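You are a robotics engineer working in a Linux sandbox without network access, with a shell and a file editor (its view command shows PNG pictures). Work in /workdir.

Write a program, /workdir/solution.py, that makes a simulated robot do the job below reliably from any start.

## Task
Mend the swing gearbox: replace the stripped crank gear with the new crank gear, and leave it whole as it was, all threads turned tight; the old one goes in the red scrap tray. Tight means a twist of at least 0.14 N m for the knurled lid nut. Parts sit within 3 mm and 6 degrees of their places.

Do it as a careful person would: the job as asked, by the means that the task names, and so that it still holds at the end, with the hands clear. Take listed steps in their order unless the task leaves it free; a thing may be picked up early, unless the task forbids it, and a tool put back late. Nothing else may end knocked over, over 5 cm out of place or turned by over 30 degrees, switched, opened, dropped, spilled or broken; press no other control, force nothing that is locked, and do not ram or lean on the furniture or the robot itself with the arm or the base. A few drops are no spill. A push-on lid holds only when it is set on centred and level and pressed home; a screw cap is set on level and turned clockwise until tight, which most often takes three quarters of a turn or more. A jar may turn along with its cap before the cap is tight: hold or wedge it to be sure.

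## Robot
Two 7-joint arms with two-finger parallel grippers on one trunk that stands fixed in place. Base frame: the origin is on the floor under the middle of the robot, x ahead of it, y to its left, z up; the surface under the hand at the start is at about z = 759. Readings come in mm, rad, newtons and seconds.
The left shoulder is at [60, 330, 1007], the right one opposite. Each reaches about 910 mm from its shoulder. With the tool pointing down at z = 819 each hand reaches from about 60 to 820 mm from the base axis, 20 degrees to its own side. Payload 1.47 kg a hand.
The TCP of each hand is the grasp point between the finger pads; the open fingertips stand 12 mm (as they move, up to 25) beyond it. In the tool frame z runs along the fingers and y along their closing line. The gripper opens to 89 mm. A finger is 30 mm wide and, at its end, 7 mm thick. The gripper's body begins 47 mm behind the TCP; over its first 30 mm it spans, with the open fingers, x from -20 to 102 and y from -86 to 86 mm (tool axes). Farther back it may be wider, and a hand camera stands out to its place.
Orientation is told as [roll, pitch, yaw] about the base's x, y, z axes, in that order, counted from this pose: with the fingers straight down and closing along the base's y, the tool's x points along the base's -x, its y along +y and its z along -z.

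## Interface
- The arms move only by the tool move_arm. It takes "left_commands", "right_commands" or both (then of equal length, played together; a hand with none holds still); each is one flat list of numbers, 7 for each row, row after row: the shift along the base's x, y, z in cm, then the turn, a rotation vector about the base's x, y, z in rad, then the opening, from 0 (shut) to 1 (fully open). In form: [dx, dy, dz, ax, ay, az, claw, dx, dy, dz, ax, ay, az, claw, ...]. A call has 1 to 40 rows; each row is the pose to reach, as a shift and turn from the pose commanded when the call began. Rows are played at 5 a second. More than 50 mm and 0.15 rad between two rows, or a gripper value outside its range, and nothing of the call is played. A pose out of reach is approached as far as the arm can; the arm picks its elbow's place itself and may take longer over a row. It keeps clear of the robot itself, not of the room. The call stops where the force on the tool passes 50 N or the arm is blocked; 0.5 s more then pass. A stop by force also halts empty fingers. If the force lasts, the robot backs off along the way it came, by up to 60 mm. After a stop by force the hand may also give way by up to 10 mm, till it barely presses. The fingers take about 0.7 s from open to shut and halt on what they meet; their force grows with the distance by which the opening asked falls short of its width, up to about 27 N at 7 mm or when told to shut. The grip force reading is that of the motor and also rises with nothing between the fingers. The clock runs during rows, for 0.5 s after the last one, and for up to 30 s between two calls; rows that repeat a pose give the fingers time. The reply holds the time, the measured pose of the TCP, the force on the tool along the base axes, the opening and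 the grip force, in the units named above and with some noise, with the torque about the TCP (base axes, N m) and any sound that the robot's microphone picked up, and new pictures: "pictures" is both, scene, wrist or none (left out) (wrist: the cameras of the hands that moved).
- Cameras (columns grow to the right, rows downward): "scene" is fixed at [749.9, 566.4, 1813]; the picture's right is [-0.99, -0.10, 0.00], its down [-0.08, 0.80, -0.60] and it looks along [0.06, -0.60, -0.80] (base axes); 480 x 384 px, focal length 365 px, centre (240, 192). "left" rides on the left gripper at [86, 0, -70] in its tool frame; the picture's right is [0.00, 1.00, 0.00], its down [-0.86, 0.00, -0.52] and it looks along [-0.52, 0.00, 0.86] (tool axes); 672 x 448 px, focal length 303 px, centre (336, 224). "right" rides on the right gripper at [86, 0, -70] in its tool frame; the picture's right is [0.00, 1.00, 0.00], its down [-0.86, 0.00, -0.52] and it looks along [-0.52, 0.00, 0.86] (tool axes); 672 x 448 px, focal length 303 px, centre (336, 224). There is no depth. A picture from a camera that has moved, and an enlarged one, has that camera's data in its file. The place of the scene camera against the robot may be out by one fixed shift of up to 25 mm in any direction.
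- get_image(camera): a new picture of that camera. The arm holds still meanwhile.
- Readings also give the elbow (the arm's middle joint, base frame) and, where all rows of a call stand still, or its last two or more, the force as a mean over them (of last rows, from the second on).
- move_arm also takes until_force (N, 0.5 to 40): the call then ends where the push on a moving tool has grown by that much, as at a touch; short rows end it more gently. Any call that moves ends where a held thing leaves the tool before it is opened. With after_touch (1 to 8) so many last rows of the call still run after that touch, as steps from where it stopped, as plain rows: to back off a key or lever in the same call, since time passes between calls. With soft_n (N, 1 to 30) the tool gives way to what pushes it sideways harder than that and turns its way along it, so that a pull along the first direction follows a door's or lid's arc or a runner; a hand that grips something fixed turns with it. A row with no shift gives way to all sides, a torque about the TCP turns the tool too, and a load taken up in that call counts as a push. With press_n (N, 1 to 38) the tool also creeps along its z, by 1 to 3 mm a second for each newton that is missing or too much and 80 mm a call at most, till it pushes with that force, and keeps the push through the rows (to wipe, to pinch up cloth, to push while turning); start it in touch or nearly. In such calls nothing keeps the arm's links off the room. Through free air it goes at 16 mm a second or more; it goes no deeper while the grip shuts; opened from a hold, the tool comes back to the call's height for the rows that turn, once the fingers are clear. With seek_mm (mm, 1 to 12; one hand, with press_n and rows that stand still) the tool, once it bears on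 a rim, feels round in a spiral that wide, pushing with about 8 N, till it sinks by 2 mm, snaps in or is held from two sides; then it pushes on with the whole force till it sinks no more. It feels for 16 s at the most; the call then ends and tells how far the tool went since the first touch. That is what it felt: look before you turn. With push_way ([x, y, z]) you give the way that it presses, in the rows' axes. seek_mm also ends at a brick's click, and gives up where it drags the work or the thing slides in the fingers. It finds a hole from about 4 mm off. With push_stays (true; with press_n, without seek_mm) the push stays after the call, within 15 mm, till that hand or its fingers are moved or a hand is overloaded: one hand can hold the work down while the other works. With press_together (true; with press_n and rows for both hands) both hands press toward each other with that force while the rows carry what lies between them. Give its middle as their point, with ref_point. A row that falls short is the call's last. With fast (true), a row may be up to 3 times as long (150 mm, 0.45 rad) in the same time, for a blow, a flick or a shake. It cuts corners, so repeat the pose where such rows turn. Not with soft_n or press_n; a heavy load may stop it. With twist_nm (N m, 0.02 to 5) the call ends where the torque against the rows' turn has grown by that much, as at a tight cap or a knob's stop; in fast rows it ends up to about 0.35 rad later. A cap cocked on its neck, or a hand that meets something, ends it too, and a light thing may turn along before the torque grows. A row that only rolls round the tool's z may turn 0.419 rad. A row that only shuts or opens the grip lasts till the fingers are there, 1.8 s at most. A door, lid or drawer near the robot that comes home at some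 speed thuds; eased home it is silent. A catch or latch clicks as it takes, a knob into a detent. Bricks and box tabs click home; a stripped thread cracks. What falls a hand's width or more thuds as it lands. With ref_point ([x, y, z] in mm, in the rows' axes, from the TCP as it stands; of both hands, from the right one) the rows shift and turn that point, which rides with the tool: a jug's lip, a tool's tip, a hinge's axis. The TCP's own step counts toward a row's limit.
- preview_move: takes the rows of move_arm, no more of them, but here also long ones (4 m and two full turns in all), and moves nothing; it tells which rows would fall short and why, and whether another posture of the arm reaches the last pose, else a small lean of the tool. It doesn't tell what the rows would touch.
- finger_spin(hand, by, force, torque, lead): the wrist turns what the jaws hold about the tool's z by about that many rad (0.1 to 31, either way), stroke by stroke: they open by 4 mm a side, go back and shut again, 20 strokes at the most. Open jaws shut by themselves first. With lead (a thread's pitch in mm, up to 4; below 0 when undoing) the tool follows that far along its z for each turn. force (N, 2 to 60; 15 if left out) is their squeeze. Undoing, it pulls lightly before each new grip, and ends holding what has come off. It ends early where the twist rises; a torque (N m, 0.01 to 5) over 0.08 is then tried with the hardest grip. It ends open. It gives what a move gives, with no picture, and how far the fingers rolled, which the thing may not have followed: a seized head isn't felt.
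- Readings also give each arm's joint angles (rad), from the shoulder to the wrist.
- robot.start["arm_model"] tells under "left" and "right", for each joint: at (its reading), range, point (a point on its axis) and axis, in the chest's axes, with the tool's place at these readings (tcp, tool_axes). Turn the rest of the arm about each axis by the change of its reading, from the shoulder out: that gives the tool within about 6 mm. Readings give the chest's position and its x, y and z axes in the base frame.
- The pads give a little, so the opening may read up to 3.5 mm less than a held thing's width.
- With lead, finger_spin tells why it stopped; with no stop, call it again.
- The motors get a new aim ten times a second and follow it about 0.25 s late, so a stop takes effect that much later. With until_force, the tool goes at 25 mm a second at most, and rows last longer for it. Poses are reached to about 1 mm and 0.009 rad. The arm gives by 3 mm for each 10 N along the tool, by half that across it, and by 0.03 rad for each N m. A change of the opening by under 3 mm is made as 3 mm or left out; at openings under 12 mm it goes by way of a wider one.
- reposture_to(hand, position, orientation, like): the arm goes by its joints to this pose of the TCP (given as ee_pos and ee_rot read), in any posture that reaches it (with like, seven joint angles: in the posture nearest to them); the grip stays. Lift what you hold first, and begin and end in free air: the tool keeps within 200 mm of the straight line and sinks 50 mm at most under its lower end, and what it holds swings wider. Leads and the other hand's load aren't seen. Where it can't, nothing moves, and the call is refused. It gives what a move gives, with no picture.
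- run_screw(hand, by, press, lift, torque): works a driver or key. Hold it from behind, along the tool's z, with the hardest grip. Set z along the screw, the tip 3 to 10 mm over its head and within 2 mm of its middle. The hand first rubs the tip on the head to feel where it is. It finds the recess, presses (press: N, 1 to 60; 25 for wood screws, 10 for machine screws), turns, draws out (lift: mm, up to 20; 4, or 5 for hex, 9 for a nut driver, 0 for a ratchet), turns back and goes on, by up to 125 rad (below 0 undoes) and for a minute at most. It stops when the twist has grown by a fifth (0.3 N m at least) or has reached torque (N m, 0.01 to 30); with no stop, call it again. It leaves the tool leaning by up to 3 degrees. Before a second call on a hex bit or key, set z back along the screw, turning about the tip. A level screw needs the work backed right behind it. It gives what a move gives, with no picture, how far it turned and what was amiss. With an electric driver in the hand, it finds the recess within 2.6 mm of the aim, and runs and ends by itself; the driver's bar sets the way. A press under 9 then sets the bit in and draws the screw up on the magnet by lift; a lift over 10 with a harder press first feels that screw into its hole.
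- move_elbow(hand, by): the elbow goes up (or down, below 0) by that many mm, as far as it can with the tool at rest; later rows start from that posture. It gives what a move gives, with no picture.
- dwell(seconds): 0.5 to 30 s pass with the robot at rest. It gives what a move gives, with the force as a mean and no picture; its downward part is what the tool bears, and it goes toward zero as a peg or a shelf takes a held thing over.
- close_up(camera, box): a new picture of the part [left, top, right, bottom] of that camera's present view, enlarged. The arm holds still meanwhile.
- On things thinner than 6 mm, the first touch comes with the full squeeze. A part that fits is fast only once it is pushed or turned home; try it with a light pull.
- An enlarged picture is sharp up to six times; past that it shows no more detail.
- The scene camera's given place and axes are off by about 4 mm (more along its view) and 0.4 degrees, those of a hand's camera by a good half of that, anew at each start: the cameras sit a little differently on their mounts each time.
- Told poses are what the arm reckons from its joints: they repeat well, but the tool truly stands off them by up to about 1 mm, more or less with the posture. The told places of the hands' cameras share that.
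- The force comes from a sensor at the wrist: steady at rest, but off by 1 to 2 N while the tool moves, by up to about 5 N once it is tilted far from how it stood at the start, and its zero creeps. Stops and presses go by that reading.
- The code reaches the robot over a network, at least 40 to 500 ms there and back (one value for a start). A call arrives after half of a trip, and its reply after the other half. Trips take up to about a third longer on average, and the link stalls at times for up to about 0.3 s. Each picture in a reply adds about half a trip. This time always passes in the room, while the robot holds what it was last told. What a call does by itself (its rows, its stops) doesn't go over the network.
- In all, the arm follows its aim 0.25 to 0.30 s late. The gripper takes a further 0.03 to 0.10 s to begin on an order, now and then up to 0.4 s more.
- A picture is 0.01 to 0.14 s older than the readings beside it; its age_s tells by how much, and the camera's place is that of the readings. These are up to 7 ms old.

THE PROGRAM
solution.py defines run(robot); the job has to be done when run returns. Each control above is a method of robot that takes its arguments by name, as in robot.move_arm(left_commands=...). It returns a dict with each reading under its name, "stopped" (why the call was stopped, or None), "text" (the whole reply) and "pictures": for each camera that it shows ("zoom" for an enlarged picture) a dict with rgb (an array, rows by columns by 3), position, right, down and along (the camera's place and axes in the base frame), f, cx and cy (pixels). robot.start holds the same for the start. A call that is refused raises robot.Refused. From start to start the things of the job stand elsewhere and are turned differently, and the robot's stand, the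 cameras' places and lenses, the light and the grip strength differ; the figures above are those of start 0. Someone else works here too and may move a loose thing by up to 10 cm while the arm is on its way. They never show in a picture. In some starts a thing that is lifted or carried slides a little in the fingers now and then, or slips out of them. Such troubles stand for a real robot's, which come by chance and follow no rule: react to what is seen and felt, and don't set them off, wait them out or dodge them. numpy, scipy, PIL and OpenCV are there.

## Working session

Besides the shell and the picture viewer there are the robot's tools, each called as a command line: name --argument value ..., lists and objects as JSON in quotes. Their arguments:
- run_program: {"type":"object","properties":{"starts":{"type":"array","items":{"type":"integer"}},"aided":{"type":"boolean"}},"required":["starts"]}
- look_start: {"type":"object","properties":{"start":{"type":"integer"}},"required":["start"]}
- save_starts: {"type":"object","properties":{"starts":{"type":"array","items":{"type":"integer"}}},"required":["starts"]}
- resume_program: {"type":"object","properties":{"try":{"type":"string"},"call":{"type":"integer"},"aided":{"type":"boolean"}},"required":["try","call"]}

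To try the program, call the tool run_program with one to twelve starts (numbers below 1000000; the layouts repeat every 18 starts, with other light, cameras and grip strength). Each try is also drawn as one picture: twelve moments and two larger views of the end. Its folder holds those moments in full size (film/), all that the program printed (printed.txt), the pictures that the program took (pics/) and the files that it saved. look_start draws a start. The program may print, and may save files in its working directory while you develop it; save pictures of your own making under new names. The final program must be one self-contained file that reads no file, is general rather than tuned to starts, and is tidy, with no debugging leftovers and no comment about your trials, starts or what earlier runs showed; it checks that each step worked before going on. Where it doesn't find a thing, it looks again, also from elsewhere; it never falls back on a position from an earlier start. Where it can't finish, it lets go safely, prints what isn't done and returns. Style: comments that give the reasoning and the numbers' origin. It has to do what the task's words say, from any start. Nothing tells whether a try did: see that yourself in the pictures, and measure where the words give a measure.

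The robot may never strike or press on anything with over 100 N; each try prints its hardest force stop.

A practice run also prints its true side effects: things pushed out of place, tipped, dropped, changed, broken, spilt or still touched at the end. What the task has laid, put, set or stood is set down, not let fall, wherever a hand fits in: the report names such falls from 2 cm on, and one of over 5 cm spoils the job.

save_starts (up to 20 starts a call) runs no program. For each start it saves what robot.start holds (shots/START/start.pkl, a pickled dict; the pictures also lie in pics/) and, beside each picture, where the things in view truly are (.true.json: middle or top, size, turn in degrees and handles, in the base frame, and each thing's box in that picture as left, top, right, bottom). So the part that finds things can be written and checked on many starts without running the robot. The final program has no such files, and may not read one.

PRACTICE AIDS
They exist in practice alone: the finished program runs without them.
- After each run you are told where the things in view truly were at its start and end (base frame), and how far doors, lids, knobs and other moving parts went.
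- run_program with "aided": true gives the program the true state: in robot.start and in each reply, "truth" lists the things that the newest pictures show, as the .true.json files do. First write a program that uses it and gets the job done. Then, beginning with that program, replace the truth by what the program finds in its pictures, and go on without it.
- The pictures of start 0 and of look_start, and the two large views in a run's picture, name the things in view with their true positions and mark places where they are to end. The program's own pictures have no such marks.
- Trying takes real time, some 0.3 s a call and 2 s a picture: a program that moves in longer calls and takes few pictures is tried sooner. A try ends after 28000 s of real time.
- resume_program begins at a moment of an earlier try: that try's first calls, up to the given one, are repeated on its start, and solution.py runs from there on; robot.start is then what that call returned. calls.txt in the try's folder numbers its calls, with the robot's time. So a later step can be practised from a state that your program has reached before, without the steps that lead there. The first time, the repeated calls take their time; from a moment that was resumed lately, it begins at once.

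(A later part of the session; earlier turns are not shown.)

```bash
cd /workdir && cat src/a_geometry.py src/b_vision.py
```

```text
"""Mend the swing gearbox: replace its stripped crank gear.

The order is that of the leaflet on the bench: knob, nut, lid, worm wheel and stripped gear come
off, the stripped gear goes into the red tray, then new gear, wheel, lid, nut and knob go on.

One arm does the work. Its hand camera finds each part by fitting the part's outline to the edges
and colours in the pictures. A part is looked at again on the way to every grip, watched while it
is carried and checked once it is fitted. One that was moved or has fallen is searched for, stood
upright within reach (by either arm) and then taken as usual.

Lengths are in mm, angles in rad, forces in N.
"""
import collections
import functools
import itertools
import re

import cv2
import numpy as np
from scipy import ndimage
from scipy.spatial.transform import Rotation


class Setback(Exception):
    """A step did not work, but can be tried again after a new look."""


class Stuck(Exception):
    """The job cannot go on."""


# ---------------------------------------------------------------------------------------------
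# Geometry
# ---------------------------------------------------------------------------------------------

PI = np.pi
X, Y, UP = np.eye(3)
DOWN = np.diag([-1., 1., -1.])  # the tool's axes at zero roll, pitch and yaw


def length(v):
    return np.linalg.norm(v, axis=-1)


def unit(v):
    return v / np.maximum(length(v), 1e-9)[..., None]


def wrap(angle):
    return (angle + PI) % (2 * PI) - PI


def turn(axis, angle=1.):
    """Matrices of turns by angle about axis; without an angle, axis is a rotation vector."""
    vectors = np.asarray(axis, float) * np.asarray(angle, float)[..., None]
    return Rotation.from_rotvec(vectors.reshape(-1, 3)).as_matrix().reshape(vectors.shape + (3,))


def swing(a, b):
    """Rotation vector of the shortest turn from direction a to direction b."""
    return unit(np.cross(a, b)) * np.arccos(np.clip((a * b).sum(-1), -1, 1))[..., None]


def grid(*axes):
    return np.stack(np.meshgrid(*axes, indexing='ij'), -1).reshape(-1, len(axes))


def around(count):
    return np.arange(count) * 2 * PI / count


def peaks(points, scores, apart, count):
    """Indices of the best scoring points that lie at least this far apart."""
    scores, found = np.array(scores, float), []
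    while len(found) < count and np.isfinite(scores).any():
        found.append(np.argmax(scores))
        scores[length(points - points[found[-1]]) < apart] = -np.inf
    return found


def upper_hull(values):
    """Indices of the corners of a string drawn taut over evenly spaced values."""
    corners = [0]
    while corners[-1] < len(values) - 1:
        rises = np.array(values[corners[-1] + 1:]) - values[corners[-1]]
        slopes = rises / np.arange(1, len(rises) + 1)
        corners.append(corners[-1] + 1 + np.flatnonzero(slopes > slopes.max() - .01)[-1])
    return corners


class Pose:
    """A place p and axes R (as columns), or an array of such poses."""

    def __init__(self, p, R=np.eye(3)):
        p = np.asarray(p, float)
        shape = np.broadcast_shapes(p.shape[:-1], R.shape[:-2])
        self.p, self.R = np.broadcast_to(p, shape + (3,)), np.broadcast_to(R, shape + (3, 3))

    def __call__(self, points):
        """Carries a point, or a list of points, from this frame to the outer one."""
        points = np.asarray(points, float)
        if points.ndim == 1:
            return self.p + self.R @ points
        return self.p[..., None, :] + points @ self.R.swapaxes(-1, -2)

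    def local(self, points):
        return (points - self.p) @ self.R

    def __mul__(self, other):
        return Pose(self.p + (self.R @ other.p[..., None])[..., 0], self.R @ other.R)

    def __add__(self, shift):
        return Pose(self.p + shift, self.R)

    def __getitem__(self, index):
        return Pose(self.p[index], self.R[index])

    def inverse(self):
        R = self.R.swapaxes(-1, -2)
        return Pose(-(R @ self.p[..., None])[..., 0], R)

    def about(self, point, R):
        """This pose given the axes R, while its own point stays where it is."""
        return Pose(self(point) - R @ point, R)

    def angle_to(self, other):
        return np.arccos(np.clip(((self.R * other.R).sum((-1, -2)) - 1) / 2, -1, 1))

    @property
    def axis(self):
        return self.R[..., 2]

    @property
    def tilt(self):
        return np.arccos(np.clip(self.R[..., 2, 2], -1, 1))

    @property
    def upright(self):
        return self.tilt < .001

    @property
    def heading(self):
        return np.arctan2(self.R[..., 1, 0], self.R[..., 0, 0])


def circle(radius, z, step, centre=(0, 0)):
    """Points along a level circle, and its direction at each."""
    angles = around(max(10, int(2 * PI * radius / step)))
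    x, y = np.cos(angles), np.sin(angles)
    points = np.stack([centre[0] + radius * x, centre[1] + radius * y, z + 0 * x], 1)
    return points, np.stack([-y, x, 0 * x], 1)


def line(a, b, step):
    """Points along a line, and its direction at each."""
    a, b = np.array(a, float), np.array(b, float)
    count = max(1, int(length(b - a) / step))
    share = (np.arange(count)[:, None] + .5) / count
    return a + share * (b - a), np.tile(unit(b - a), (count, 1))


def skin(low, high, step):
    """Points all over the faces of a block, its corners among them."""
    points = grid(*(np.linspace(a, b, int(np.ceil((b - a) / step)) + 1)
                    for a, b in zip(low, high)))
    return points[((points == low) | (points == high)).any(1)]


class Round:
    """A turned part: its profile (radius, height) from the foot up, the rims that show as edges
    from any side, and the radii at which it has teeth."""

    step = 1.2
    grain = 2.6  # pitch of a search for it: its outline still catches an edge half that far off

    def __init__(self, profile, rims, teeth=()):
        self.profile = np.array([(0, 0), *profile, (0, profile[-1][1])], float)
        self.rims, self.teeth = rims, teeth
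        self.radius, self.height = self.profile.max(0)
        self.middle = UP * self.height / 2
        rings = [a + share * (b - a) for a, b in zip(self.profile, self.profile[1:])
                 for share in np.arange(0, 1, 2.5 / length(b - a))]
        self.points = np.vstack([circle(r, z, 2.5)[0] for r, z in rings])
        # Turned over about its widest part, it looks much the same from above.
        waist = self.profile[self.profile[:, 0] > self.radius - 1, 1].mean()
        self.twins = [Pose(UP * 2 * waist, turn(Y, PI))]

    def covers(self, points):
        radii, heights = self.profile.T
        limit = np.interp(points[..., 2], heights + 1e-4 * np.arange(len(heights)), radii)
        return length(points[..., :2]) < limit - .15

    blocks = covers

    def curves(self, eye):
        """The rims and the silhouette as seen from eye: points, directions, toothed or not."""
        found = [(*circle(r, z, self.step * (1 if r > 4 else .6)), r) for r, z in self.rims]
        distance, bearing = max(length(eye[:2]), 1e-6), np.arctan2(eye[1], eye[0])
        below = PI
        for (r0, z0), (r1, z1) in zip(self.profile, self.profile[1:]):
            # This band of the surface faces the eye within `half` to each side of its bearing.
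            offset = r0 * (z1 - z0) + (r1 - r0) * (eye[2] - z0)
            half = np.arccos(np.clip(offset / max(distance * (z1 - z0), 1e-6), -1, 1))
            if 0 < half < PI:
                for angle in (bearing - half, bearing + half):
                    out = turn(UP, angle) @ X
                    found.append((*line(r0 * out + z0 * UP, r1 * out + z1 * UP, self.step), r0))
            if r0 > 0 and (r0, z0) not in self.rims:
                points, ways = circle(r0, z0, self.step)
                aside = np.arccos(np.clip(points[:, :2] @ eye[:2] / r0 / distance, -1, 1))
                brink = (aside < half) != (aside < below)
                found.append((points[brink], ways[brink], r0))
            below = half
        return [(points, ways, r in self.teeth) for points, ways, r in found]


class Shell:
    """A thin-walled box, open at its top (a tray) or at its foot (a lid)."""

    step = 3.
    grain = 7.

    def __init__(self, size, wall, open_top, holes=()):
        self.size, self.wall, self.open_top, self.holes = np.array(size, float), wall, open_top, holes
        self.radius, self.height = length(self.size[:2]) / 2, size[2]
        self.middle = UP * self.height / 2
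        half = self.size / 2
        points = np.vstack([skin(self.middle - half + inset, self.middle + half - inset, 3)
                            for inset in (0, wall - .01)])
        self.points = points[~self.hollow(points)]
        # Turned over or end for end, only its holes tell the difference.
        self.twins = [Pose([0, 0, 0]).about(self.middle, turn(axis, PI)) for axis in (X, Y, UP)]

    def hollow(self, points):
        depth = points[..., 2] if self.open_top else self.height - points[..., 2]
        within = (np.abs(points[..., :2]) < self.size[:2] / 2 - self.wall).all(-1)
        return within & (depth > self.wall)

    def covers(self, points):
        return (np.abs(points - self.middle) < self.size / 2 - .15).all(-1)

    def blocks(self, points):
        return self.covers(points) & ~self.hollow(points)

    def curves(self, eye):
        """Its twelve edges, and its holes, sampled densely to give them weight."""
        corners = np.array([[1, 1, 0], [-1, 1, 0], [-1, -1, 0], [1, -1, 0]]) * self.size / 2
        rise = self.height * UP
        found = [line(a, b, self.step) for p, q in zip(corners, np.roll(corners, 1, 0))
                 for a, b in ((p, q), (p + rise, q + rise), (p, p + rise))]
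        face = self.height - (self.wall + .4 if eye[2] < self.height else 0)
        found += [circle(r, face, .7, (x, y)) for x, y, r in self.holes]
        return [(points, ways, False) for points, ways in found]


# ---------------------------------------------------------------------------------------------
# The things of the job
#
# Sizes and places within the gearbox were measured on it with the hand camera. The gearbox frame
# has its origin on the bench under the middle of the lid, x from the nut toward the motor, z up.
# A part's own frame has its origin in the middle of its foot.
# ---------------------------------------------------------------------------------------------

Jaws = collections.namedtuple('Jaws', 'opening width')  # before and after a grip, and during it


class Thing:
    """Something to find. Its colour names an entry of COLOURS, its bulk is a rough radius."""

    def __init__(self, name, colour, bulk, shape):
        self.name, self.colour, self.bulk, self.shape = name, colour, bulk, shape


class Part(Thing):
    """A part of the gearbox.

    seat: where its foot sits in the gearbox. pin: the height of its foot where it meets its pin.
    grip: for the plain grip from above, the TCP's height over the foot, the opening that fits
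    into the gearbox beforehand, and the width held.
    holds: where else the pads can bear: a point, the closing line and the width.
    """

    def __init__(self, name, colour, bulk, shape, seat, pin, grip, holds):
        super().__init__(name, colour, bulk, shape)
        self.seat, self.pin, self.holds = np.array(seat, float), pin, holds
        self.grip_height, self.jaws = grip[0], Jaws(*grip[1:])


def crank_gear(name, colour, radius):
    shape = Round([(radius, 0), (radius, 5.8), (6.8, 5.8), (6.8, 26)],
                  [(radius, 0), (radius, 5.8), (6.8, 5.8), (6.8, 26), (2.9, 26), (2.9, 0)],
                  teeth=[radius])
    return Part(name, colour, 15, shape, seat=(-6, -2, 40), pin=61, grip=(38, 28, 13),
                holds=[((0, 0, 19), Y, 13), ((0, 0, 2.9), Y, 40.5), ((0, 0, 13), UP, 26)])


KNOB = Part('knob', 'black', 10,
            Round([(7, 0), (7, 12), (11, 15), (11, 25.4), (9.9, 27), (3, 28)], [(7, 0), (2.7, 0)]),
            seat=(21, -2, 74), pin=87, grip=(35, 40, 22),
            holds=[((0, 0, 20.5), Y, 22), ((0, 0, 4), Y, 14), ((0, 0, 14), UP, 28)])
NUT = Part('lid nut', 'brass', 10,
           Round([(6, 0), (6, 7.5), (11, 7.5), (10.75, 20)],
                 [(6, 0), (11, 7.5), (10.75, 20), (2.95, 20), (2.95, 0)]),
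           seat=(-37, 0, 72), pin=81, grip=(32, 36, 21.3),
           holds=[((0, 0, 13.8), Y, 21.3), ((0, 0, 10), UP, 20)])
LID = Part('lid', 'grey', 32,
           Shell((96, 56, 16), 2.4, False, holes=[(-37, 0, 3.2), (21, -2, 3.2)]),
           seat=(0, 0, 56), pin=75, grip=(26, 72, 56),
           holds=[((x, 0, 8), Y, 56) for x in (0, -36, 36)]
           + [((x, y, 8), UP, 16) for x, y in ((0, -24), (0, 24), (-44, 0), (44, 0))]
           + [((x, 0, 1.5), X, 2.4) for x in (-46.8, 46.8)]  # by one wall
           + [((x, y, 1.5), Y, 2.4) for x in (0, -27, 27) for y in (-26.8, 26.8)])
WHEEL = Part('worm wheel', 'blue', 13,
             Round([(7, 0), (7, 8), (16.5, 8), (16.5, 13.6), (6.7, 13.6), (6.7, 26)],
                   [(7, 0), (16.5, 8), (16.5, 13.6), (6.7, 13.6), (6.7, 26), (2.9, 26), (2.9, 0)],
                   teeth=[7, 16.5]),
             seat=(21, -2, 40), pin=87, grip=(42.5, 28, 13),
             holds=[((0, 0, 21), Y, 13), ((0, 0, 10.8), Y, 34), ((0, 0, 13), UP, 26)])
OLD_GEAR = crank_gear('stripped crank gear', 'brown', 19.9)
NEW_GEAR = crank_gear('new crank gear', 'white', 19.5)
TRAY = Thing('scrap tray', 'red', 55, Shell((110, 90, 25), 4, True))
TRAY_FLOOR = 4

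# What stays of the gearbox, as blocks (x from, x to, y from, y to, top); later ones win.
HOUSING = [(-62, 130, -40, 63, 8),  # base plate
           *((x, x + 9, y, y + 9, 12) for x in (-58, 117) for y in (-36, 50)),  # its bolts
           (-48, 48, -28, 28, 56), (-45, 45, -25, 25, 40),  # walls and floor of the box
           (8, 45, 13, 22, 55),  # worm
           (48, 62, -2, 36, 68), (62, 130, -22, 56, 95), (130, 150, 12, 22, 56)]  # motor
PINS = [(-37, 0, 81), (-6, -2, 61), (21, -2, 87)]  # stud, crank pin and long shaft, 5 mm thick

# Mean and spread of each colour as (log brightness, log red/green, log blue/green). They are
# taken relative to the bench top, which cancels a camera's gain and colour cast.
COLOURS = [('bench', (-.05, 0, 0), (.25, .012, .018)),
           ('black', (-1.2, -.02, .05), (.35, .05, .06)),
           ('brass', (-.35, .17, -.6), (.45, .07, .18)),
           ('grey', (-.3, -.033, .085), (.45, .02, .025)),
           ('grey', (-.65, -.005, .02), (.18, .02, .03)),  # an upright face, lit by the bench
           ('blue', (-.7, -.32, .5), (.45, .13, .15)),
           ('brown', (-.7, .24, -.34), (.35, .05, .08)),
           ('white', (0, -.017, .04), (.22, .012, .015)),
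           ('green', (-.8, -.24, -.02), (.4, .07, .04)),
           ('red', (-.75, .75, .04), (.45, .2, .09))]


# ---------------------------------------------------------------------------------------------
# The hand, in the tool frame
# ---------------------------------------------------------------------------------------------

OPEN = 88.7
< truncated lines 351-411 >
...s = logs[:, [0, 2]] - logs[:, 1:2]
    near = np.ones(len(hues), bool)
    for radius in (.08, .04, .03, .02):
        nearer = np.abs(hues - np.median(hues[near], 0)).max(1) < radius
        near = nearer if nearer.any() else near
    return np.median(logs[near], 0)


class View:
    """A picture with its camera. A hand's picture also knows where the fingers are in it."""

    def __init__(self, picture, white, tool=None, opening=None, shift=np.zeros(3)):
        self.rgb, self.white, self.tool, self.opening = picture['rgb'], white, tool, opening
        self.eye = np.array(picture['position'], float) + (0 if tool is None else tool.R @ shift)
        self.axes = np.array([picture['right'], picture['down'], picture['along']], float)
        self.focal, self.centre = picture['f'], np.array([picture['cx'], picture['cy']]) - .5
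        self.edge_maps = {}

    def project(self, points):
        seen = (points - self.eye) @ self.axes.T
        return self.centre + self.focal * seen[..., :2] / np.maximum(seen[..., 2:], 1)

    def scale(self, point):
        """Pixels to a millimetre at this point."""
        return self.focal / length(point - self.eye)

    def sample(self, image, points):
        """Values of an image where these points show; zero outside of it."""
        pixels = self.project(points).astype(np.float32).reshape(-1, 1, 2)
        chunks = np.array_split(pixels, len(pixels) // 32000 + 1)  # remap's limit is 2 ** 15
        values = [cv2.remap(image, chunk.reshape(1, -1, 2), None, cv2.INTER_LINEAR)[0]
                  for chunk in chunks]
        return np.concatenate(values).reshape(points.shape[:-1] + image.shape[2:])

    def sees(self, points, margin):
        """Which points are in the picture, and by this margin clear of the fingers."""
        pixels = self.project(points)
        seen = (pixels > 2).all(-1) & (pixels < np.array(self.rgb.shape[1::-1]) - 3).all(-1)
        if self.tool is not None:
            local = self.tool.local(points)
            # Each point is tested against the finger on its own side, mirrored to +y.
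            mirror = np.where([False, True, False] & (local < 0), -1, 1)
            eye = self.tool.local(self.eye) * mirror
            rays = local * mirror - eye + 1e-6
            for low, high in finger_blocks(self.opening):
                a, b = (low - margin - eye) / rays, (high + margin - eye) / rays
                seen &= np.minimum(a, b).max(-1) > np.minimum(np.maximum(a, b).min(-1), 1)
        return seen

    def edges(self, blur):
        """The direction of the edges (as a vector at twice its angle) at a blur in pixels.

        Contrast is divided out down to the grain of the picture, so that the faint outline of the
        white gear on the pale bench counts as much as that of the black knob."""
        level = max(0, round(2 * np.log2(blur)))
        if level not in self.edge_maps:
            blur = 2 ** (level / 2)
            opponents = np.float32([[.33, 1.4, -.8], [.34, -1.4, -.8], [.33, 0, 1.6]])
            logs = cv2.GaussianBlur(np.log(self.rgb + np.float32(12)) @ opponents, (0, 0), blur)
            dx, dy = (cv2.Sobel(logs, -1, *order) * (blur / 8) for order in ((1, 0), (0, 1)))
            xx, yy, xy = (dx * dx).sum(2), (dy * dy).sum(2), (dx * dy).sum(2)
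            energy = (xx + yy + cv2.GaussianBlur(xx + yy, (0, 0), 2.5 * blur)) / 2 + .015 ** 2
            self.edge_maps[level] = np.dstack([xx - yy, 2 * xy]) / energy[..., None]
        return self.edge_maps[level]

    def colours(self):
        """For each of COLOURS, the chance at each pixel that it is that colour."""
        smooth = cv2.GaussianBlur(np.float32(self.rgb), (0, 0), max(1, self.focal / 500))
        logs = np.log(smooth + 6) - np.float32(self.white)
        tones = np.dstack([logs.mean(2), logs[..., 0] - logs[..., 1], logs[..., 2] - logs[..., 1]])
        likeness = collections.Counter()
        for name, mean, spread in COLOURS:
            distance = (((tones - np.float32(mean)) / np.float32(spread)) ** 2).sum(2)
            # Long tails allow for gloss and shade.
            likeness[name] += (1 + distance / 8) ** -5.5 / np.float32(np.prod(spread))
        total = sum(likeness.values()) + 8  # the constant stands for all other colours
        return {name: value / total for name, value in likeness.items()}


class Outline:
    """The edges of a shape that a view should show, if the shape stands about at this pose."""

    def __init__(self, shape, pose, view):
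        eye = pose.local(view.eye)
        curves = shape.curves(eye)
        points, ways = (np.vstack([curve[i] for curve in curves]) for i in (0, 1))
        toothed = np.concatenate([np.full(len(curve[0]), curve[2]) for curve in curves])
        steps = np.geomspace(.6, 2 * shape.radius + shape.height, 24)[:, None]
        seen = ~shape.blocks(points[:, None] + unit(eye - points)[:, None] * steps).any(1)
        seen &= view.sees(pose(points), .3)
        self.points, self.toothed, self.view = points[seen], toothed[seen], view
        along = view.project(pose(self.points + .1 * ways[seen])) - view.project(pose(self.points))
        angles = 2 * np.arctan2(along[:, 1], along[:, 0])
        self.normals = -np.stack([np.cos(angles), np.sin(angles)], 1)
        self.scale = view.scale(pose(shape.middle))

    def response(self, poses, blur):
        """For each pose, the summed strength of edges that run the right way (blur in mm)."""
        total = np.zeros(len(poses.p))
        # Teeth make a smooth edge only at a blur of about their own size.
        for which, width in ((~self.toothed, blur), (self.toothed, max(blur, .8))):
            if which.any():
                edges = self.view.edges(width * self.scale)
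                found = self.view.sample(edges, poses(self.points[which]))
                total += (found * self.normals[which]).sum((1, 2))
        return total


def edge_score(outlines, poses, blur):
    """About 1 where the whole outline lies on edges; a few points alone can't score that."""
    count = sum(len(outline.points) for outline in outlines)
    return sum(outline.response(poses, blur) for outline in outlines) / max(count, 40)


def colour_score(thing, pose, views, shifts):
    """How much more of the thing's colour lies within its silhouette than round it (-1 to 1)."""
    shape, total = thing.shape, 0
    size = np.hypot(shape.radius, shape.height / 2)
    across = np.linspace(-1.2 * size, 1.2 * size, 17)
    for view in views:
        sight = unit(pose.local(view.eye) - shape.middle)
        side = unit(np.cross(sight, [.6, .8, .01]))
        screen = shape.middle + grid(across, across) @ np.array([side, np.cross(sight, side)])
        within = shape.covers(screen[:, None] + np.linspace(-size, size, 21)[:, None] * sight).any(1)
        border = ndimage.binary_dilation(within.reshape(17, 17), np.ones((3, 3))).ravel() & ~within
        seen = view.sees(pose(screen), 0)
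        within, border = within & seen, border & seen
        weights = within / max(within.sum(), 5) - border / max(border.sum(), 5)
        if weights.any():
            points = (pose + shifts)(screen[weights != 0])
            total = total + view.sample(view.colours[thing.colour], points) @ weights[weights != 0]
    return total / len(views)


def refine(shape, pose, views, spread, blurs):
    """Moves a pose onto the edges, from coarse blur to fine, by the cross-entropy method.

    spread tells how far it is likely to be off: along the base's axes, then about its own."""
    spread = np.array(spread, float)
    free = spread > 0
    travel = (spread * np.repeat([1, .7 * shape.radius + 5], 3))[free]

    def moved(samples):
        change = np.zeros(samples.shape[:-1] + (6,))
        change[..., free] = samples * spread[free]
        return pose.about(shape.middle, pose.R @ turn(change[..., 3:])) + change[..., :3]

    random = np.random.default_rng(0)
    weights = np.log(21 / np.arange(1, 21))
    weights /= weights.sum()
    mean, scatter = np.zeros(free.sum()), 0
    for blur in blurs:
        outlines = [Outline(shape, moved(mean), view) for view in views]
        scatter = scatter + np.diag(np.minimum(1.5 * blur / travel, 1) ** 2)
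        for _ in range(5):
            samples = random.multivariate_normal(mean, scatter, 200)
            # Going one spread away from the guess has to gain about 1 % of a perfect score.
            merit = 60 * edge_score(outlines, moved(samples), blur) - (samples ** 2).sum(1) / 2
            best = samples[np.argsort(-merit)[:len(weights)]]
            scatter, mean = ((best - mean).T * weights) @ (best - mean), weights @ best
    return moved(mean)


def judge(thing, pose, views):
    """Edge and colour score together: near 2 for a thing in full view, near 0 for bare bench."""
    outlines = [Outline(thing.shape, pose, view) for view in views]
    edges = edge_score(outlines, pose[None], .25)
    return float((edges + colour_score(thing, pose, views, np.zeros((1, 3))))[0])


def fit(thing, views, guesses, reach, spread, keep=1):
    """Tries each guessed pose at all shifts within reach, and refines the best few that differ."""
    shape, grain = thing.shape, thing.shape.grain
    shifts = grain * grid(*(np.arange(-(far // grain), far // grain + 1) for far in reach))
    poses, scores = [], []
    for guess in guesses:
        outlines = [Outline(shape, guess, view) for view in views]
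        score = edge_score(outlines, guess + shifts, .65 * grain)
        score += colour_score(thing, guess, views, shifts)
        poses.append(guess + shifts[np.argmax(score)])
        scores.append(score.max())
    # Poses differ by their axis and, for a box, by the line of its long side.
    traits = [np.append(pose.axis, np.outer(pose.R[:, 0], pose.R[:, 0]) * isinstance(shape, Shell))
              for pose in poses]
    blurs = np.geomspace(.6 * grain, .2, 4)
    return [refine(shape, poses[i], views, spread, blurs)
            for i in peaks(np.array(traits), scores, .45, keep)]


def recognise(thing, views, middle, doubt):
    """The pose of a thing that lies any way up about at this point, and its score.

    doubt tells what to take off the score of a pose in which the thing could hardly lie."""
    shape, boxy = thing.shape, isinstance(thing.shape, Shell)
    count = 70 if boxy else 200  # directions spread evenly by the golden angle, 24 or 14 deg apart
    ups = turn(UP, 2.39996 * np.arange(count)) @ turn(Y, np.arccos(np.linspace(1, -1, count)))
    if boxy:  # its twins cover the other half of the directions, and of the turns about them
        ups = (ups[:count // 2, None] @ turn(UP, around(24)[:12])).reshape(-1, 3, 3)
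    guesses = [Pose(middle - up @ shape.middle, up) for up in ups]

    def merit(pose):
        """The views disagree by about a millimetre, so each judges the pose nudged to suit it."""
        nudged = (refine(shape, pose, [view], [1.5] * 3 + [0] * 3, (.6, .3)) for view in views)
        return np.mean([judge(thing, near, [view]) for near, view in zip(nudged, views)]) - doubt(pose)

    reach, spread = [3.01 * shape.grain] * 3, [1.5 * shape.grain] * 3 + [.3, .3, .3 * boxy]
    merits = {pose: merit(pose) for pose in fit(thing, views, guesses, reach, spread, keep=8)}
    best = max(merits, key=merits.get)
    for twin in shape.twins:
        pose, = fit(thing, views, [best * twin], reach, spread)
        merits[pose] = merit(pose)
    return max(merits.items(), key=lambda pair: pair[1])


def blobs(thing, views, centre, reach, floor, count, bias=lambda points: 0):
    """Likely places of a thing's middle: spots of its colour and size on which the views agree.
    Such a spot scores 0.3 to 0.6, and bias adds what else is known about the places."""
    across = np.arange(-reach, reach + 1, thing.bulk / 4)
    heights = np.arange(8, 105, min(thing.bulk / 2, 8))  # it may lie on top of the gearbox
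    points = grid(centre[0] + across, centre[1] + across, floor + heights)
    total = witnesses = 0
    for view in views:
        chance, size = view.colours[thing.colour], thing.bulk * view.scale(centre)
        spot, surround = (cv2.GaussianBlur(chance, (0, 0), k * size) for k in (.5, 1.6))
        seen = view.sees(points, 3)
        total, witnesses = total + view.sample(spot - surround, points) * seen, witnesses + seen
    # One view alone is worth less and leaves the height open: then the lowest place is taken.
    scores = total / np.maximum(witnesses, 1.33) - .0005 * (points[:, 2] - floor) + bias(points)
    return [points[i] for i in peaks(points * [1, 1, .3], scores, 2 * thing.bulk, count)]


def find_gearbox(views, centre, reach, floors, pitch):
    """The rough pose of the whole gearbox from its pattern of colours, and a score up to 1."""
    along = np.arange(-50, 121, 24)
    pattern = [('green', 3, np.vstack([grid(along, [-33, 55], [8]), grid([-55], [-20, 10, 40], [8])])),
               ('bench', 1, np.vstack([grid(along, [-58, 81], [0]), grid([-80], [-20, 10, 40], [0])])),
               ('grey', 1, grid([-14, 0, 40], [-16, 16], [72])),
               ('brass', 1.5, grid([-37], [0], [84, 90])), ('black', 1, grid([21], [-2], [92, 100]))]
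    chances = [{colour: cv2.GaussianBlur(view.colours[colour], (0, 0), pitch / 2 * view.scale(centre))
                for colour, _, _ in pattern} for view in views]
    across = np.arange(-reach, reach + 1, pitch)
    places = grid(centre[0] + across, centre[1] + across, floors)
    # Only places with some green near them are worth the whole pattern.
    green = sum(view.sample(cv2.GaussianBlur(chance['green'], (0, 0), 40 * view.scale(centre)), places)
                for view, chance in zip(views, chances))
    places = places[np.argsort(-green)[:2500]]
    found = []
    for yaw in around(int(400 / pitch)):
        poses = Pose(places, turn(UP, yaw))
        score = sum(weight * view.sample(chance[colour], poses(points)).mean(1)
                    for view, chance in zip(views, chances) for colour, weight, points in pattern)
        found.append((poses[np.argmax(score)], score.max() / 7.5 / len(views)))
    return max(found, key=lambda pair: pair[1])


def camera_shift(pictures, tool):
    """How far a hand camera sits from its told place (tool frame), judged by the open fingers.

    The brightest value of each pixel over several pictures leaves the black fingers on a light
    ground. tool is the pose at the first picture."""
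    view = View(dict(pictures[0], rgb=np.max([picture['rgb'] for picture in pictures], 0)), None)
    jaws, across = OpenJaws(), np.arange(-6, 6.1, .75)
    shifts = grid(across, across, np.arange(-16, 16.1, 1.6)) @ view.axes
    scores = edge_score([Outline(jaws, tool, view)], tool + shifts, 1)
    fits = [refine(jaws, tool + shifts[i], [view], [2, 2, 2, 0, 0, 0], (.6, .35))
            for i in peaks(shifts, scores, 3, 3)]
    best = max(fits, key=lambda pose: edge_score([Outline(jaws, pose, view)], pose[None], .35)[0])
    return -tool.local(best.p)
```

```bash
cd /workdir && sed -n 345,402p src/a_geometry.py; sed -n 1,16p src/b_vision.py; cat src/c_bench.py src/d_arm.py
```

```text
# ---------------------------------------------------------------------------------------------
# The hand, in the tool frame
# ---------------------------------------------------------------------------------------------

OPEN = 88.7


def fingertip(opening):
    """How far the fingertips stand beyond the TCP; they move on arcs (measured by touch)."""
    return np.interp(opening, [0, 12, 30, 40, 56, 66, 89], [24.3, 25.3, 25.1, 24.1, 22, 19.8, 12.3])


def finger_blocks(opening):
    """Opposite corners of the blocks of the finger on the +y side, as the hand camera sees it."""
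    inner, tip = opening / 2, fingertip(opening)
    return np.array([[[-14, inner, tip - 50], [14, inner + 9, tip]],
                     [[-10, inner, tip - 50], [10, inner + 12.5, tip - 18]],
                     [[-15, inner, tip - 58], [15, inner + 20, tip - 39]],
                     [[-15, inner, -60], [15, inner + 42, tip - 52]]])


@functools.lru_cache(None)
def hand_points(*openings):
    """Points all over the fingers at these openings, the gripper's body, the camera and the wrist."""
    finger = [skin(*block, step) for opening in openings
              for block, step in zip(finger_blocks(opening), (5, 10, 15, 20))]
    body = [skin((-20, -50, -77), (20, 50, -47), 20), skin((20, -25, -100), (102, 25, -47), 20),
            skin((-48, -55, -290), (48, 55, -77), 40)]
    return np.vstack(finger + [points * [1, -1, 1] for points in finger] + body)


class OpenJaws:
    """The edges of the fully open fingers that their camera sees."""

    radius, height, middle = 55, 0, np.zeros(3)
    edges = [((13, 53.65, 11.2), (13, 53.65, -3.8), 1), ((13, 53, 12.16), (13, 48.6, 12.16), .4),
             ((9, 44.4, 9.48), (-10, 44.4, 9.48), 2), ((-13.93, 44.4, 8), (-13.93, 44.4, -22), 2),
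             ((10, 56.96, -7), (10, 56.96, -26), 2)]

    def blocks(self, points):
        return np.zeros(points.shape[:-1], bool)

    def curves(self, eye):
        return [(points * side, ways * side, False) for side in ([1, 1, 1], [1, -1, 1])
                for points, ways in (line(*edge) for edge in self.edges)]


def hand_axes(yaw, lean=np.zeros(3)):
    """The tool's axes when it is turned by yaw and then leant by a level rotation vector."""
    return turn(lean) @ turn(UP, yaw) @ DOWN


def yaw_and_lean(tool):
    lean = swing(-UP, tool.axis)
    return Pose(tool.p, turn(-lean) @ tool.R @ DOWN).heading, lean


# ---------------------------------------------------------------------------------------------
# Seeing
# ---------------------------------------------------------------------------------------------

def bench_colour(rgb):
    """The log colour of the bench top: the commonest hue among a wide picture's bright pixels."""
    logs = np.log(cv2.blur(rgb, (5, 5))[::4, ::4].reshape(-1, 3) + 6.)
    logs = logs[logs.mean(1) >= np.percentile(logs.mean(1), 60)]
    hues = logs[:, [0, 2]] - logs[:, 1:2]
    near = np.ones(len(hues), bool)
    for radius in (.08, .04, .03, .02):
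        nearer = np.abs(hues - np.median(hues[near], 0)).max(1) < radius
        near = nearer if nearer.any() else near
    return np.median(logs[near], 0)


# ---------------------------------------------------------------------------------------------
# What stands where
# ---------------------------------------------------------------------------------------------

class Bench:
    """The bench as heights on a grid in the gearbox frame, with the poses of the loose things."""

    CELL, HALF = 2, 450

    def __init__(self, frame, views):
        self.frame, self.level, self.where = frame, frame.p[2], {}
        across = np.arange(-self.HALF, self.HALF + 1, self.CELL)
        x, y = np.meshgrid(across, across, indexing='ij')
        self.cells = frame(np.dstack([x, y, 0 * x]).reshape(-1, 3)).reshape(x.shape + (3,))
        self.housing = np.zeros(x.shape, np.float32)
        for x0, x1, y0, y1, top in HOUSING:
            self.housing[(x >= x0) & (x <= x1) & (y >= y0) & (y <= y1)] = top
        for x0, y0, top in PINS:
            self.housing[np.hypot(x - x0, y - y0) <= 2.6] = top
        self.known = self.within(self.housing > 0, 25)  # 25 mm for its shadow
        self.beside = self.within(self.housing > 0, 70) & ~self.known
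        self.learn(views)

    def distance(self, mask):
        """For each cell, how far the nearest cell of the mask is."""
        return self.CELL * cv2.distanceTransform(np.uint8(~mask), cv2.DIST_L2, 5)

    def within(self, mask, radius):
        return self.distance(mask) <= radius

    def learn(self, views):
        """Notes where these views show bare bench top, and what that leaves unexplained."""
        for view in views:
            # The room's floor can have the bench's colour, but a sharp step lies between them:
            # so the bench is what is pale, smooth and in one piece with the gearbox's surroundings.
            logs = np.log(view.sample(np.float32(view.rgb), self.cells) + 6) - view.white
            tone = logs.mean(2)
            smooth = ndimage.gaussian_gradient_magnitude(tone, 1.5) < .012
            pale = (tone > -.5) & (np.ptp(ndimage.gaussian_filter(logs, (1, 1, 0)), axis=2) < .15)
            patches = ndimage.label(ndimage.binary_opening(smooth & pale, iterations=3))[0]
            counts = np.bincount(patches[self.beside], minlength=patches.max() + 1)
            counts[0] = 0
            self.known |= self.within((counts > 300)[patches], 4) & view.sees(self.cells, 3)
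        # Stains and specks under 24 mm are no obstacles, and pale patches elsewhere are no bench.
        patches = ndimage.label(~self.within(~self.within(self.known, 12), 12))[0]
        self.top = patches == patches[self.index(self.frame.p)]
        # Between the robot and the bench is only air. Anything else that isn't known counts as
        # an obstacle, and where it is over 110 mm across, as a tall one (or the bench's end).
        bearing = np.int32(np.degrees(np.arctan2(self.cells[..., 1], self.cells[..., 0])))
        ranges, front = length(self.cells[..., :2]), np.full(361, np.inf)
        np.minimum.at(front, bearing[self.top], ranges[self.top])
        self.clutter = ~self.top & (ranges > ndimage.maximum_filter1d(front, 5, mode='wrap')[bearing] + 30)
        self.tall = self.within(self.distance(~self.clutter) > 55, 60)
        self.beyond = self.tall | ~(self.top | self.clutter)

    def index(self, points):
        cells = np.rint((self.frame.local(points)[..., :2] + self.HALF) / self.CELL).astype(int)
        cells = np.clip(cells, 0, len(self.housing) - 1)
        return cells[..., 0], cells[..., 1]

    def footprint(self, thing, pose):
        points, heights = pose(thing.shape.points), np.zeros_like(self.housing)
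        np.maximum.at(heights, self.index(points), points[:, 2] - self.level)
        return ndimage.grey_closing(heights, 3)

    def note(self, thing, pose):
        """Notes where a thing was seen, which also accounts for the bench that it hides."""
        self.where[thing] = pose
        if np.abs(pose(thing.shape.middle)[2] - self.level) < 20:
            self.known |= self.within(self.footprint(thing, pose) > 0, 8)
            self.learn([])

    def block(self, point):
        """Notes that something unseen stands at this place."""
        self.known &= length(self.cells - point) > 30
        self.learn([])

    def solids(self, without=None):
        return np.max([self.housing] + [self.footprint(thing, pose)
                                        for thing, pose in self.where.items() if thing is not without], 0)

    def obstacles(self, without=None, margin=4, tall=500):
        """Heights to keep above, widened by margin. Small unknown things count as 30 mm high."""
        heights = np.maximum(self.solids(without), np.where(self.tall, tall, 30 * self.clutter))
        size = 2 * (margin // self.CELL) + 1
        return cv2.dilate(np.float32(heights), cv2.getStructuringElement(cv2.MORPH_ELLIPSE, (size, size)))

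    def gap(self, heights, points):
        """By how much the lowest of these points clears the heights."""
        return (points[..., 2] - self.level - heights[self.index(points)]).min(-1)

    def supports(self, part):
        """The broad surfaces on which a part could lie; a pose off by 2 mm still meets them."""
        return ndimage.grey_erosion(self.solids(part), 3)

    def bias(self, thing, near):
        """A function that rates places for a thing's middle: not off the bench, within a solid or
        in mid-air, and rather near the given point and away from the furniture."""
        solids, size = self.solids(thing), thing.bulk + 1
        low = ndimage.grey_erosion(solids, 3)
        high = ndimage.grey_dilation(solids, size) + 1.6 * thing.bulk
        odds = -.15 * self.within(self.tall, 20) - (self.distance(self.top) > 40)

        def rate(points):
            cells, heights = self.index(points), points[:, 2] - self.level
            return (odds[cells] - ((heights < low[cells]) | (heights > high[cells]))
                    - .0005 * length((points - near)[:, :2]))
        return rate

    def doubt(self, part):
        """A function that rates how unlikely it is for the part to lie in a pose: in mid-air, or
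        sunk into something."""
        supports, props = self.supports(part), ndimage.grey_dilation(self.solids(part), 3)

        def rate(pose):
            if part is LID and length(self.frame.local(pose(part.shape.middle)) - 48 * UP) < 9:
                return 2.  # that is the open box itself, which has the lid's size and colour
            points = pose(part.shape.points)
            amiss = max(self.gap(props, points), -self.gap(supports, points))
            return np.clip(.03 * (amiss - 3), 0, .3)
        return rate

    def rest(self, part, pose):
        """A seen pose made tidy: level if it nearly is, and lying on what is under it."""
        shape = part.shape
        level = pose.tilt < 2.5 / shape.radius
        if isinstance(shape, Shell):
            axes = turn(UP, pose.heading) if level else pose.R
        else:  # a round part's y is taken level, as the best line to close the fingers along
            axes = self.frame.R if level else \
                turn(UP, np.arctan2(pose.axis[1], pose.axis[0])) @ turn(Y, pose.tilt)
        pose = pose.about(shape.middle, axes)
        gap = self.gap(self.supports(part), pose(shape.points))
        return pose + UP * (-gap if abs(gap) < 4.5 else 0)

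    def room(self, floor, without):
        """For each cell of the bench top (floor 0) or the tray's floor, the free room round it."""
        return self.distance(~self.top | (np.abs(self.solids(without) - floor) > 2))


# ---------------------------------------------------------------------------------------------
# An arm with its camera
# ---------------------------------------------------------------------------------------------

STRETCH = 640  # from the shoulder to the wrist's hinge; the arm is straight at 649
TWIST = 2.65  # the last joint ends at 3.1 either way; the elbow's swing adds up to 0.4
LEAN = 1.15  # leant further, the gripper's body would meet the bench before the fingertips
GENTLE = 3  # the least touch that stands out from the 1 to 2 N misread in motion


class Arm:
    def __init__(self, robot, side):
        self.robot, self.side, self.sign = robot, side, 1 if side == 'left' else -1
        self.shoulder = np.array(robot.start['chest position']) + [60, 330 * self.sign, 0]
        self.held = self.load = None  # the part in the fingers, and its pose in the tool frame
        self.jaws = None  # how they hold it
        self.snapped = False  # whether a snap was heard since this was last cleared
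        self.white = self.shift = None  # the camera's calibration
        self.read(robot.start)
        self.claw = self.opening / OPEN
        picture = robot.start['pictures'][side]
        axes = np.array([picture['right'], picture['down'], picture['along']]).T
        self.mount = self.tool.inverse() * Pose(picture['position'], axes)
        self.lens = picture['f'], np.array([picture['cx'], picture['cy']])

    def read(self, reply):
        """Takes in a reply's readings, and notices if the held part is gone."""
        turned = Rotation.from_euler('xyz', reply[self.side + '_ee_rot']).as_matrix()
        self.tool = Pose(reply[self.side + '_ee_pos'], turned @ DOWN)
        self.opening = reply[self.side + '_width']
        self.roll = self.sign * reply[self.side + '_joint angles'][6]
        self.elbow = reply[self.side + '_elbow'][2] - self.shoulder[2]
        self.stopped = reply.get('stopped') or ''
        self.snapped |= bool(re.search('heard: .*snap', reply.get('text', '')))
        if self.held and ('left the tool' in self.stopped or self.opening < 6 < self.jaws.width):
            self.held = None
            raise Setback('it slipped out of the fingers')

    def body(self, opening):
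        """Points all over the hand, as it is and at another opening, and its load (tool frame)."""
        load = [self.load(self.held.shape.points)] if self.held else []
        return np.vstack([hand_points(round(self.opening), round(opening))] + load)

    # Reach

    def bearing(self, point):
        return np.arctan2(point[..., 1] - self.shoulder[1], point[..., 0] - self.shoulder[0])

    def twist(self, tool):
        """About where the last joint stands: zero with the camera pointing away from the arm."""
        return wrap(yaw_and_lean(tool)[0] - self.bearing(tool.p) - PI)

    def stretch(self, tool):
        """The wrist's hinge lies 247 mm behind the TCP and 76 mm off the tool's axis (arm model)."""
        way = tool.p - 247 * tool.axis - self.shoulder
        return np.hypot((way * tool.axis).sum(-1), length(np.cross(way, tool.axis)) - 76)

    def reaches(self, tool):
        """Whether the hand gets to these poses, and to 60 mm over them."""
        stretch = np.maximum(self.stretch(tool), self.stretch(tool + 60 * UP))
        return (stretch < STRETCH) & (np.abs(self.twist(tool)) < TWIST) & (tool.tilt > PI - LEAN)

    def drawn_in(self, tool):
        """This pose, brought as much nearer to the shoulder as it takes to reach it."""
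        nearer = tool + np.arange(0, 300, 2)[:, None] * (turn(UP, self.bearing(tool.p)) @ -X)
        return nearer[np.argmax(self.stretch(nearer) < STRETCH)]

    # Motion

    def route(self, goals, step, angle=.14):
        """Poses through these goals in steps that fit a row, with a halt at each goal."""
        start, poses = self.tool, []
        twist = self.roll + wrap(self.twist(start) - self.roll)
        for goal in goals:
            (yaw, lean), (last_yaw, last_lean) = yaw_and_lean(start), yaw_and_lean(goal)
            sweep = wrap(last_yaw - yaw)
            twist += sweep - wrap(self.bearing(goal.p) - self.bearing(start.p))
            if abs(twist) > PI and abs(sweep) > .3:  # the short way would pass the joint's end
                sweep, twist = sweep - 2 * PI * np.sign(twist), wrap(twist)
            count = 1 + int(max(length(goal.p - start.p) / step,
                                (abs(sweep) + length(last_lean - lean)) / angle))
            poses += [Pose(start.p + share * (goal.p - start.p),
                           hand_axes(yaw + share * sweep, lean + share * (last_lean - lean)))
                      for share in np.arange(1, count + 1) / count] + [goal]
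            start = goal
        return poses

    def commands(self, poses):
        """Rows are reckoned from the measured pose, so that errors don't add up."""
        rows = [[*(pose.p - self.tool.p) / 10,
                 *Rotation.from_matrix(pose.R @ self.tool.R.T).as_rotvec(), self.claw]
                for pose in poses]
        return {self.side + '_commands': np.ravel(rows).tolist()}

    def play(self, poses, **options):
        for first in range(0, len(poses), 40):
            reply = self.robot.move_arm(**self.commands(poses[first:first + 40]), **options)
            self.read(reply)
            if 'out of reach' in reply['text']:
                self.stopped = 'out of reach'
            if self.stopped:
                return

    def move(self, *goals, opening=None):
        """Through free air."""
        if opening is not None:
            self.claw = min(opening / OPEN, 1)
        # Carried at 125 mm/s, a part that slips out is not flung along and tipped over.
        self.play(self.route(goals, step=25 if self.held else 45))
        if self.stopped:
            raise Setback('the arm was stopped: ' + self.stopped)

    def unwind(self):
        """Leaning the hand can swing the elbow down and in, until the trunk blocks the arm."""
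        if self.elbow < 60:
            self.read(self.robot.move_elbow(hand=self.side, by=200))

    def misses(self, goal):
        """How far the tool is from a goal: distance and angle."""
        return length(goal.p - self.tool.p), goal.angle_to(self.tool)

    def align(self, goal):
        """Gets there exactly. The joints' play leaves an error of about 1 mm, which repeats as
        long as the hand comes from the same side: so it backs off and comes again."""
        for _ in range(3):
            distance, angle = self.misses(goal)
            if distance < .5 and angle < .008:
                return
            self.move(goal * Pose(-8 * UP), goal)
        distance, angle = self.misses(goal)
        if distance > 3 or angle > .05:
            raise Setback('the hand does not get there')

    def feel(self, goal, force=GENTLE):
        """Goes slowly toward a goal until it touches, and tells how far short it stopped. Since the
        force is misread in motion, a touch only counts when a firmer go gets no farther."""
        for firmer in (0, 4, 4, 4):
            before = self.tool.p
            self.play(self.route([goal], step=3), until_force=force + firmer)
            if not self.stopped or (firmer and length(self.tool.p - before) < 1):
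                break
        return self.misses(goal)[0]

    def press(self, force, **options):
        self.play([self.tool] * 3, press_n=force, **options)

    def set_jaws(self, opening):
        self.claw = min(opening / OPEN, 1)
        self.play([self.tool] * 3)

    def spin(self, calls=4, **options):
        """Turns the nut stroke by stroke until that stops, which takes several calls. Tells how
        far the fingers have rolled."""
        rolled = 0
        for _ in range(calls):
            reply = self.robot.finger_spin(hand=self.side, **options)
            self.read(reply)
            self.claw = self.opening / OPEN
            rolled += sum(map(float, re.findall(r'rolled: (-?[\d.]+)', reply['text'])))
            if self.stopped:
                break
        return rolled

    def can_follow(self, goals):
        poses = self.route(goals, step=150, angle=.5)[:40]
        return 'fall short' not in self.robot.preview_move(**self.commands(poses))['text']

    # Camera

    def snapshot(self):
        return self.robot.get_image(camera=self.side)['pictures'][self.side], self.tool, self.opening

    def view(self, picture, tool, opening):
        return View(picture, self.white, tool, opening, self.shift)

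    def close_up(self, point, zoom):
        focal, centre = self.lens
        seen = (self.tool * self.mount).local(point)
        half = centre / zoom
        corner = np.clip(centre + focal * seen[:2] / seen[2], half, 2 * centre - half) - half
        box = np.concatenate([corner, corner + 2 * half]).astype(int).tolist()
        picture = self.robot.close_up(camera=self.side, box=box)['pictures']['zoom']
        return self.view(picture, self.tool, self.opening)
```

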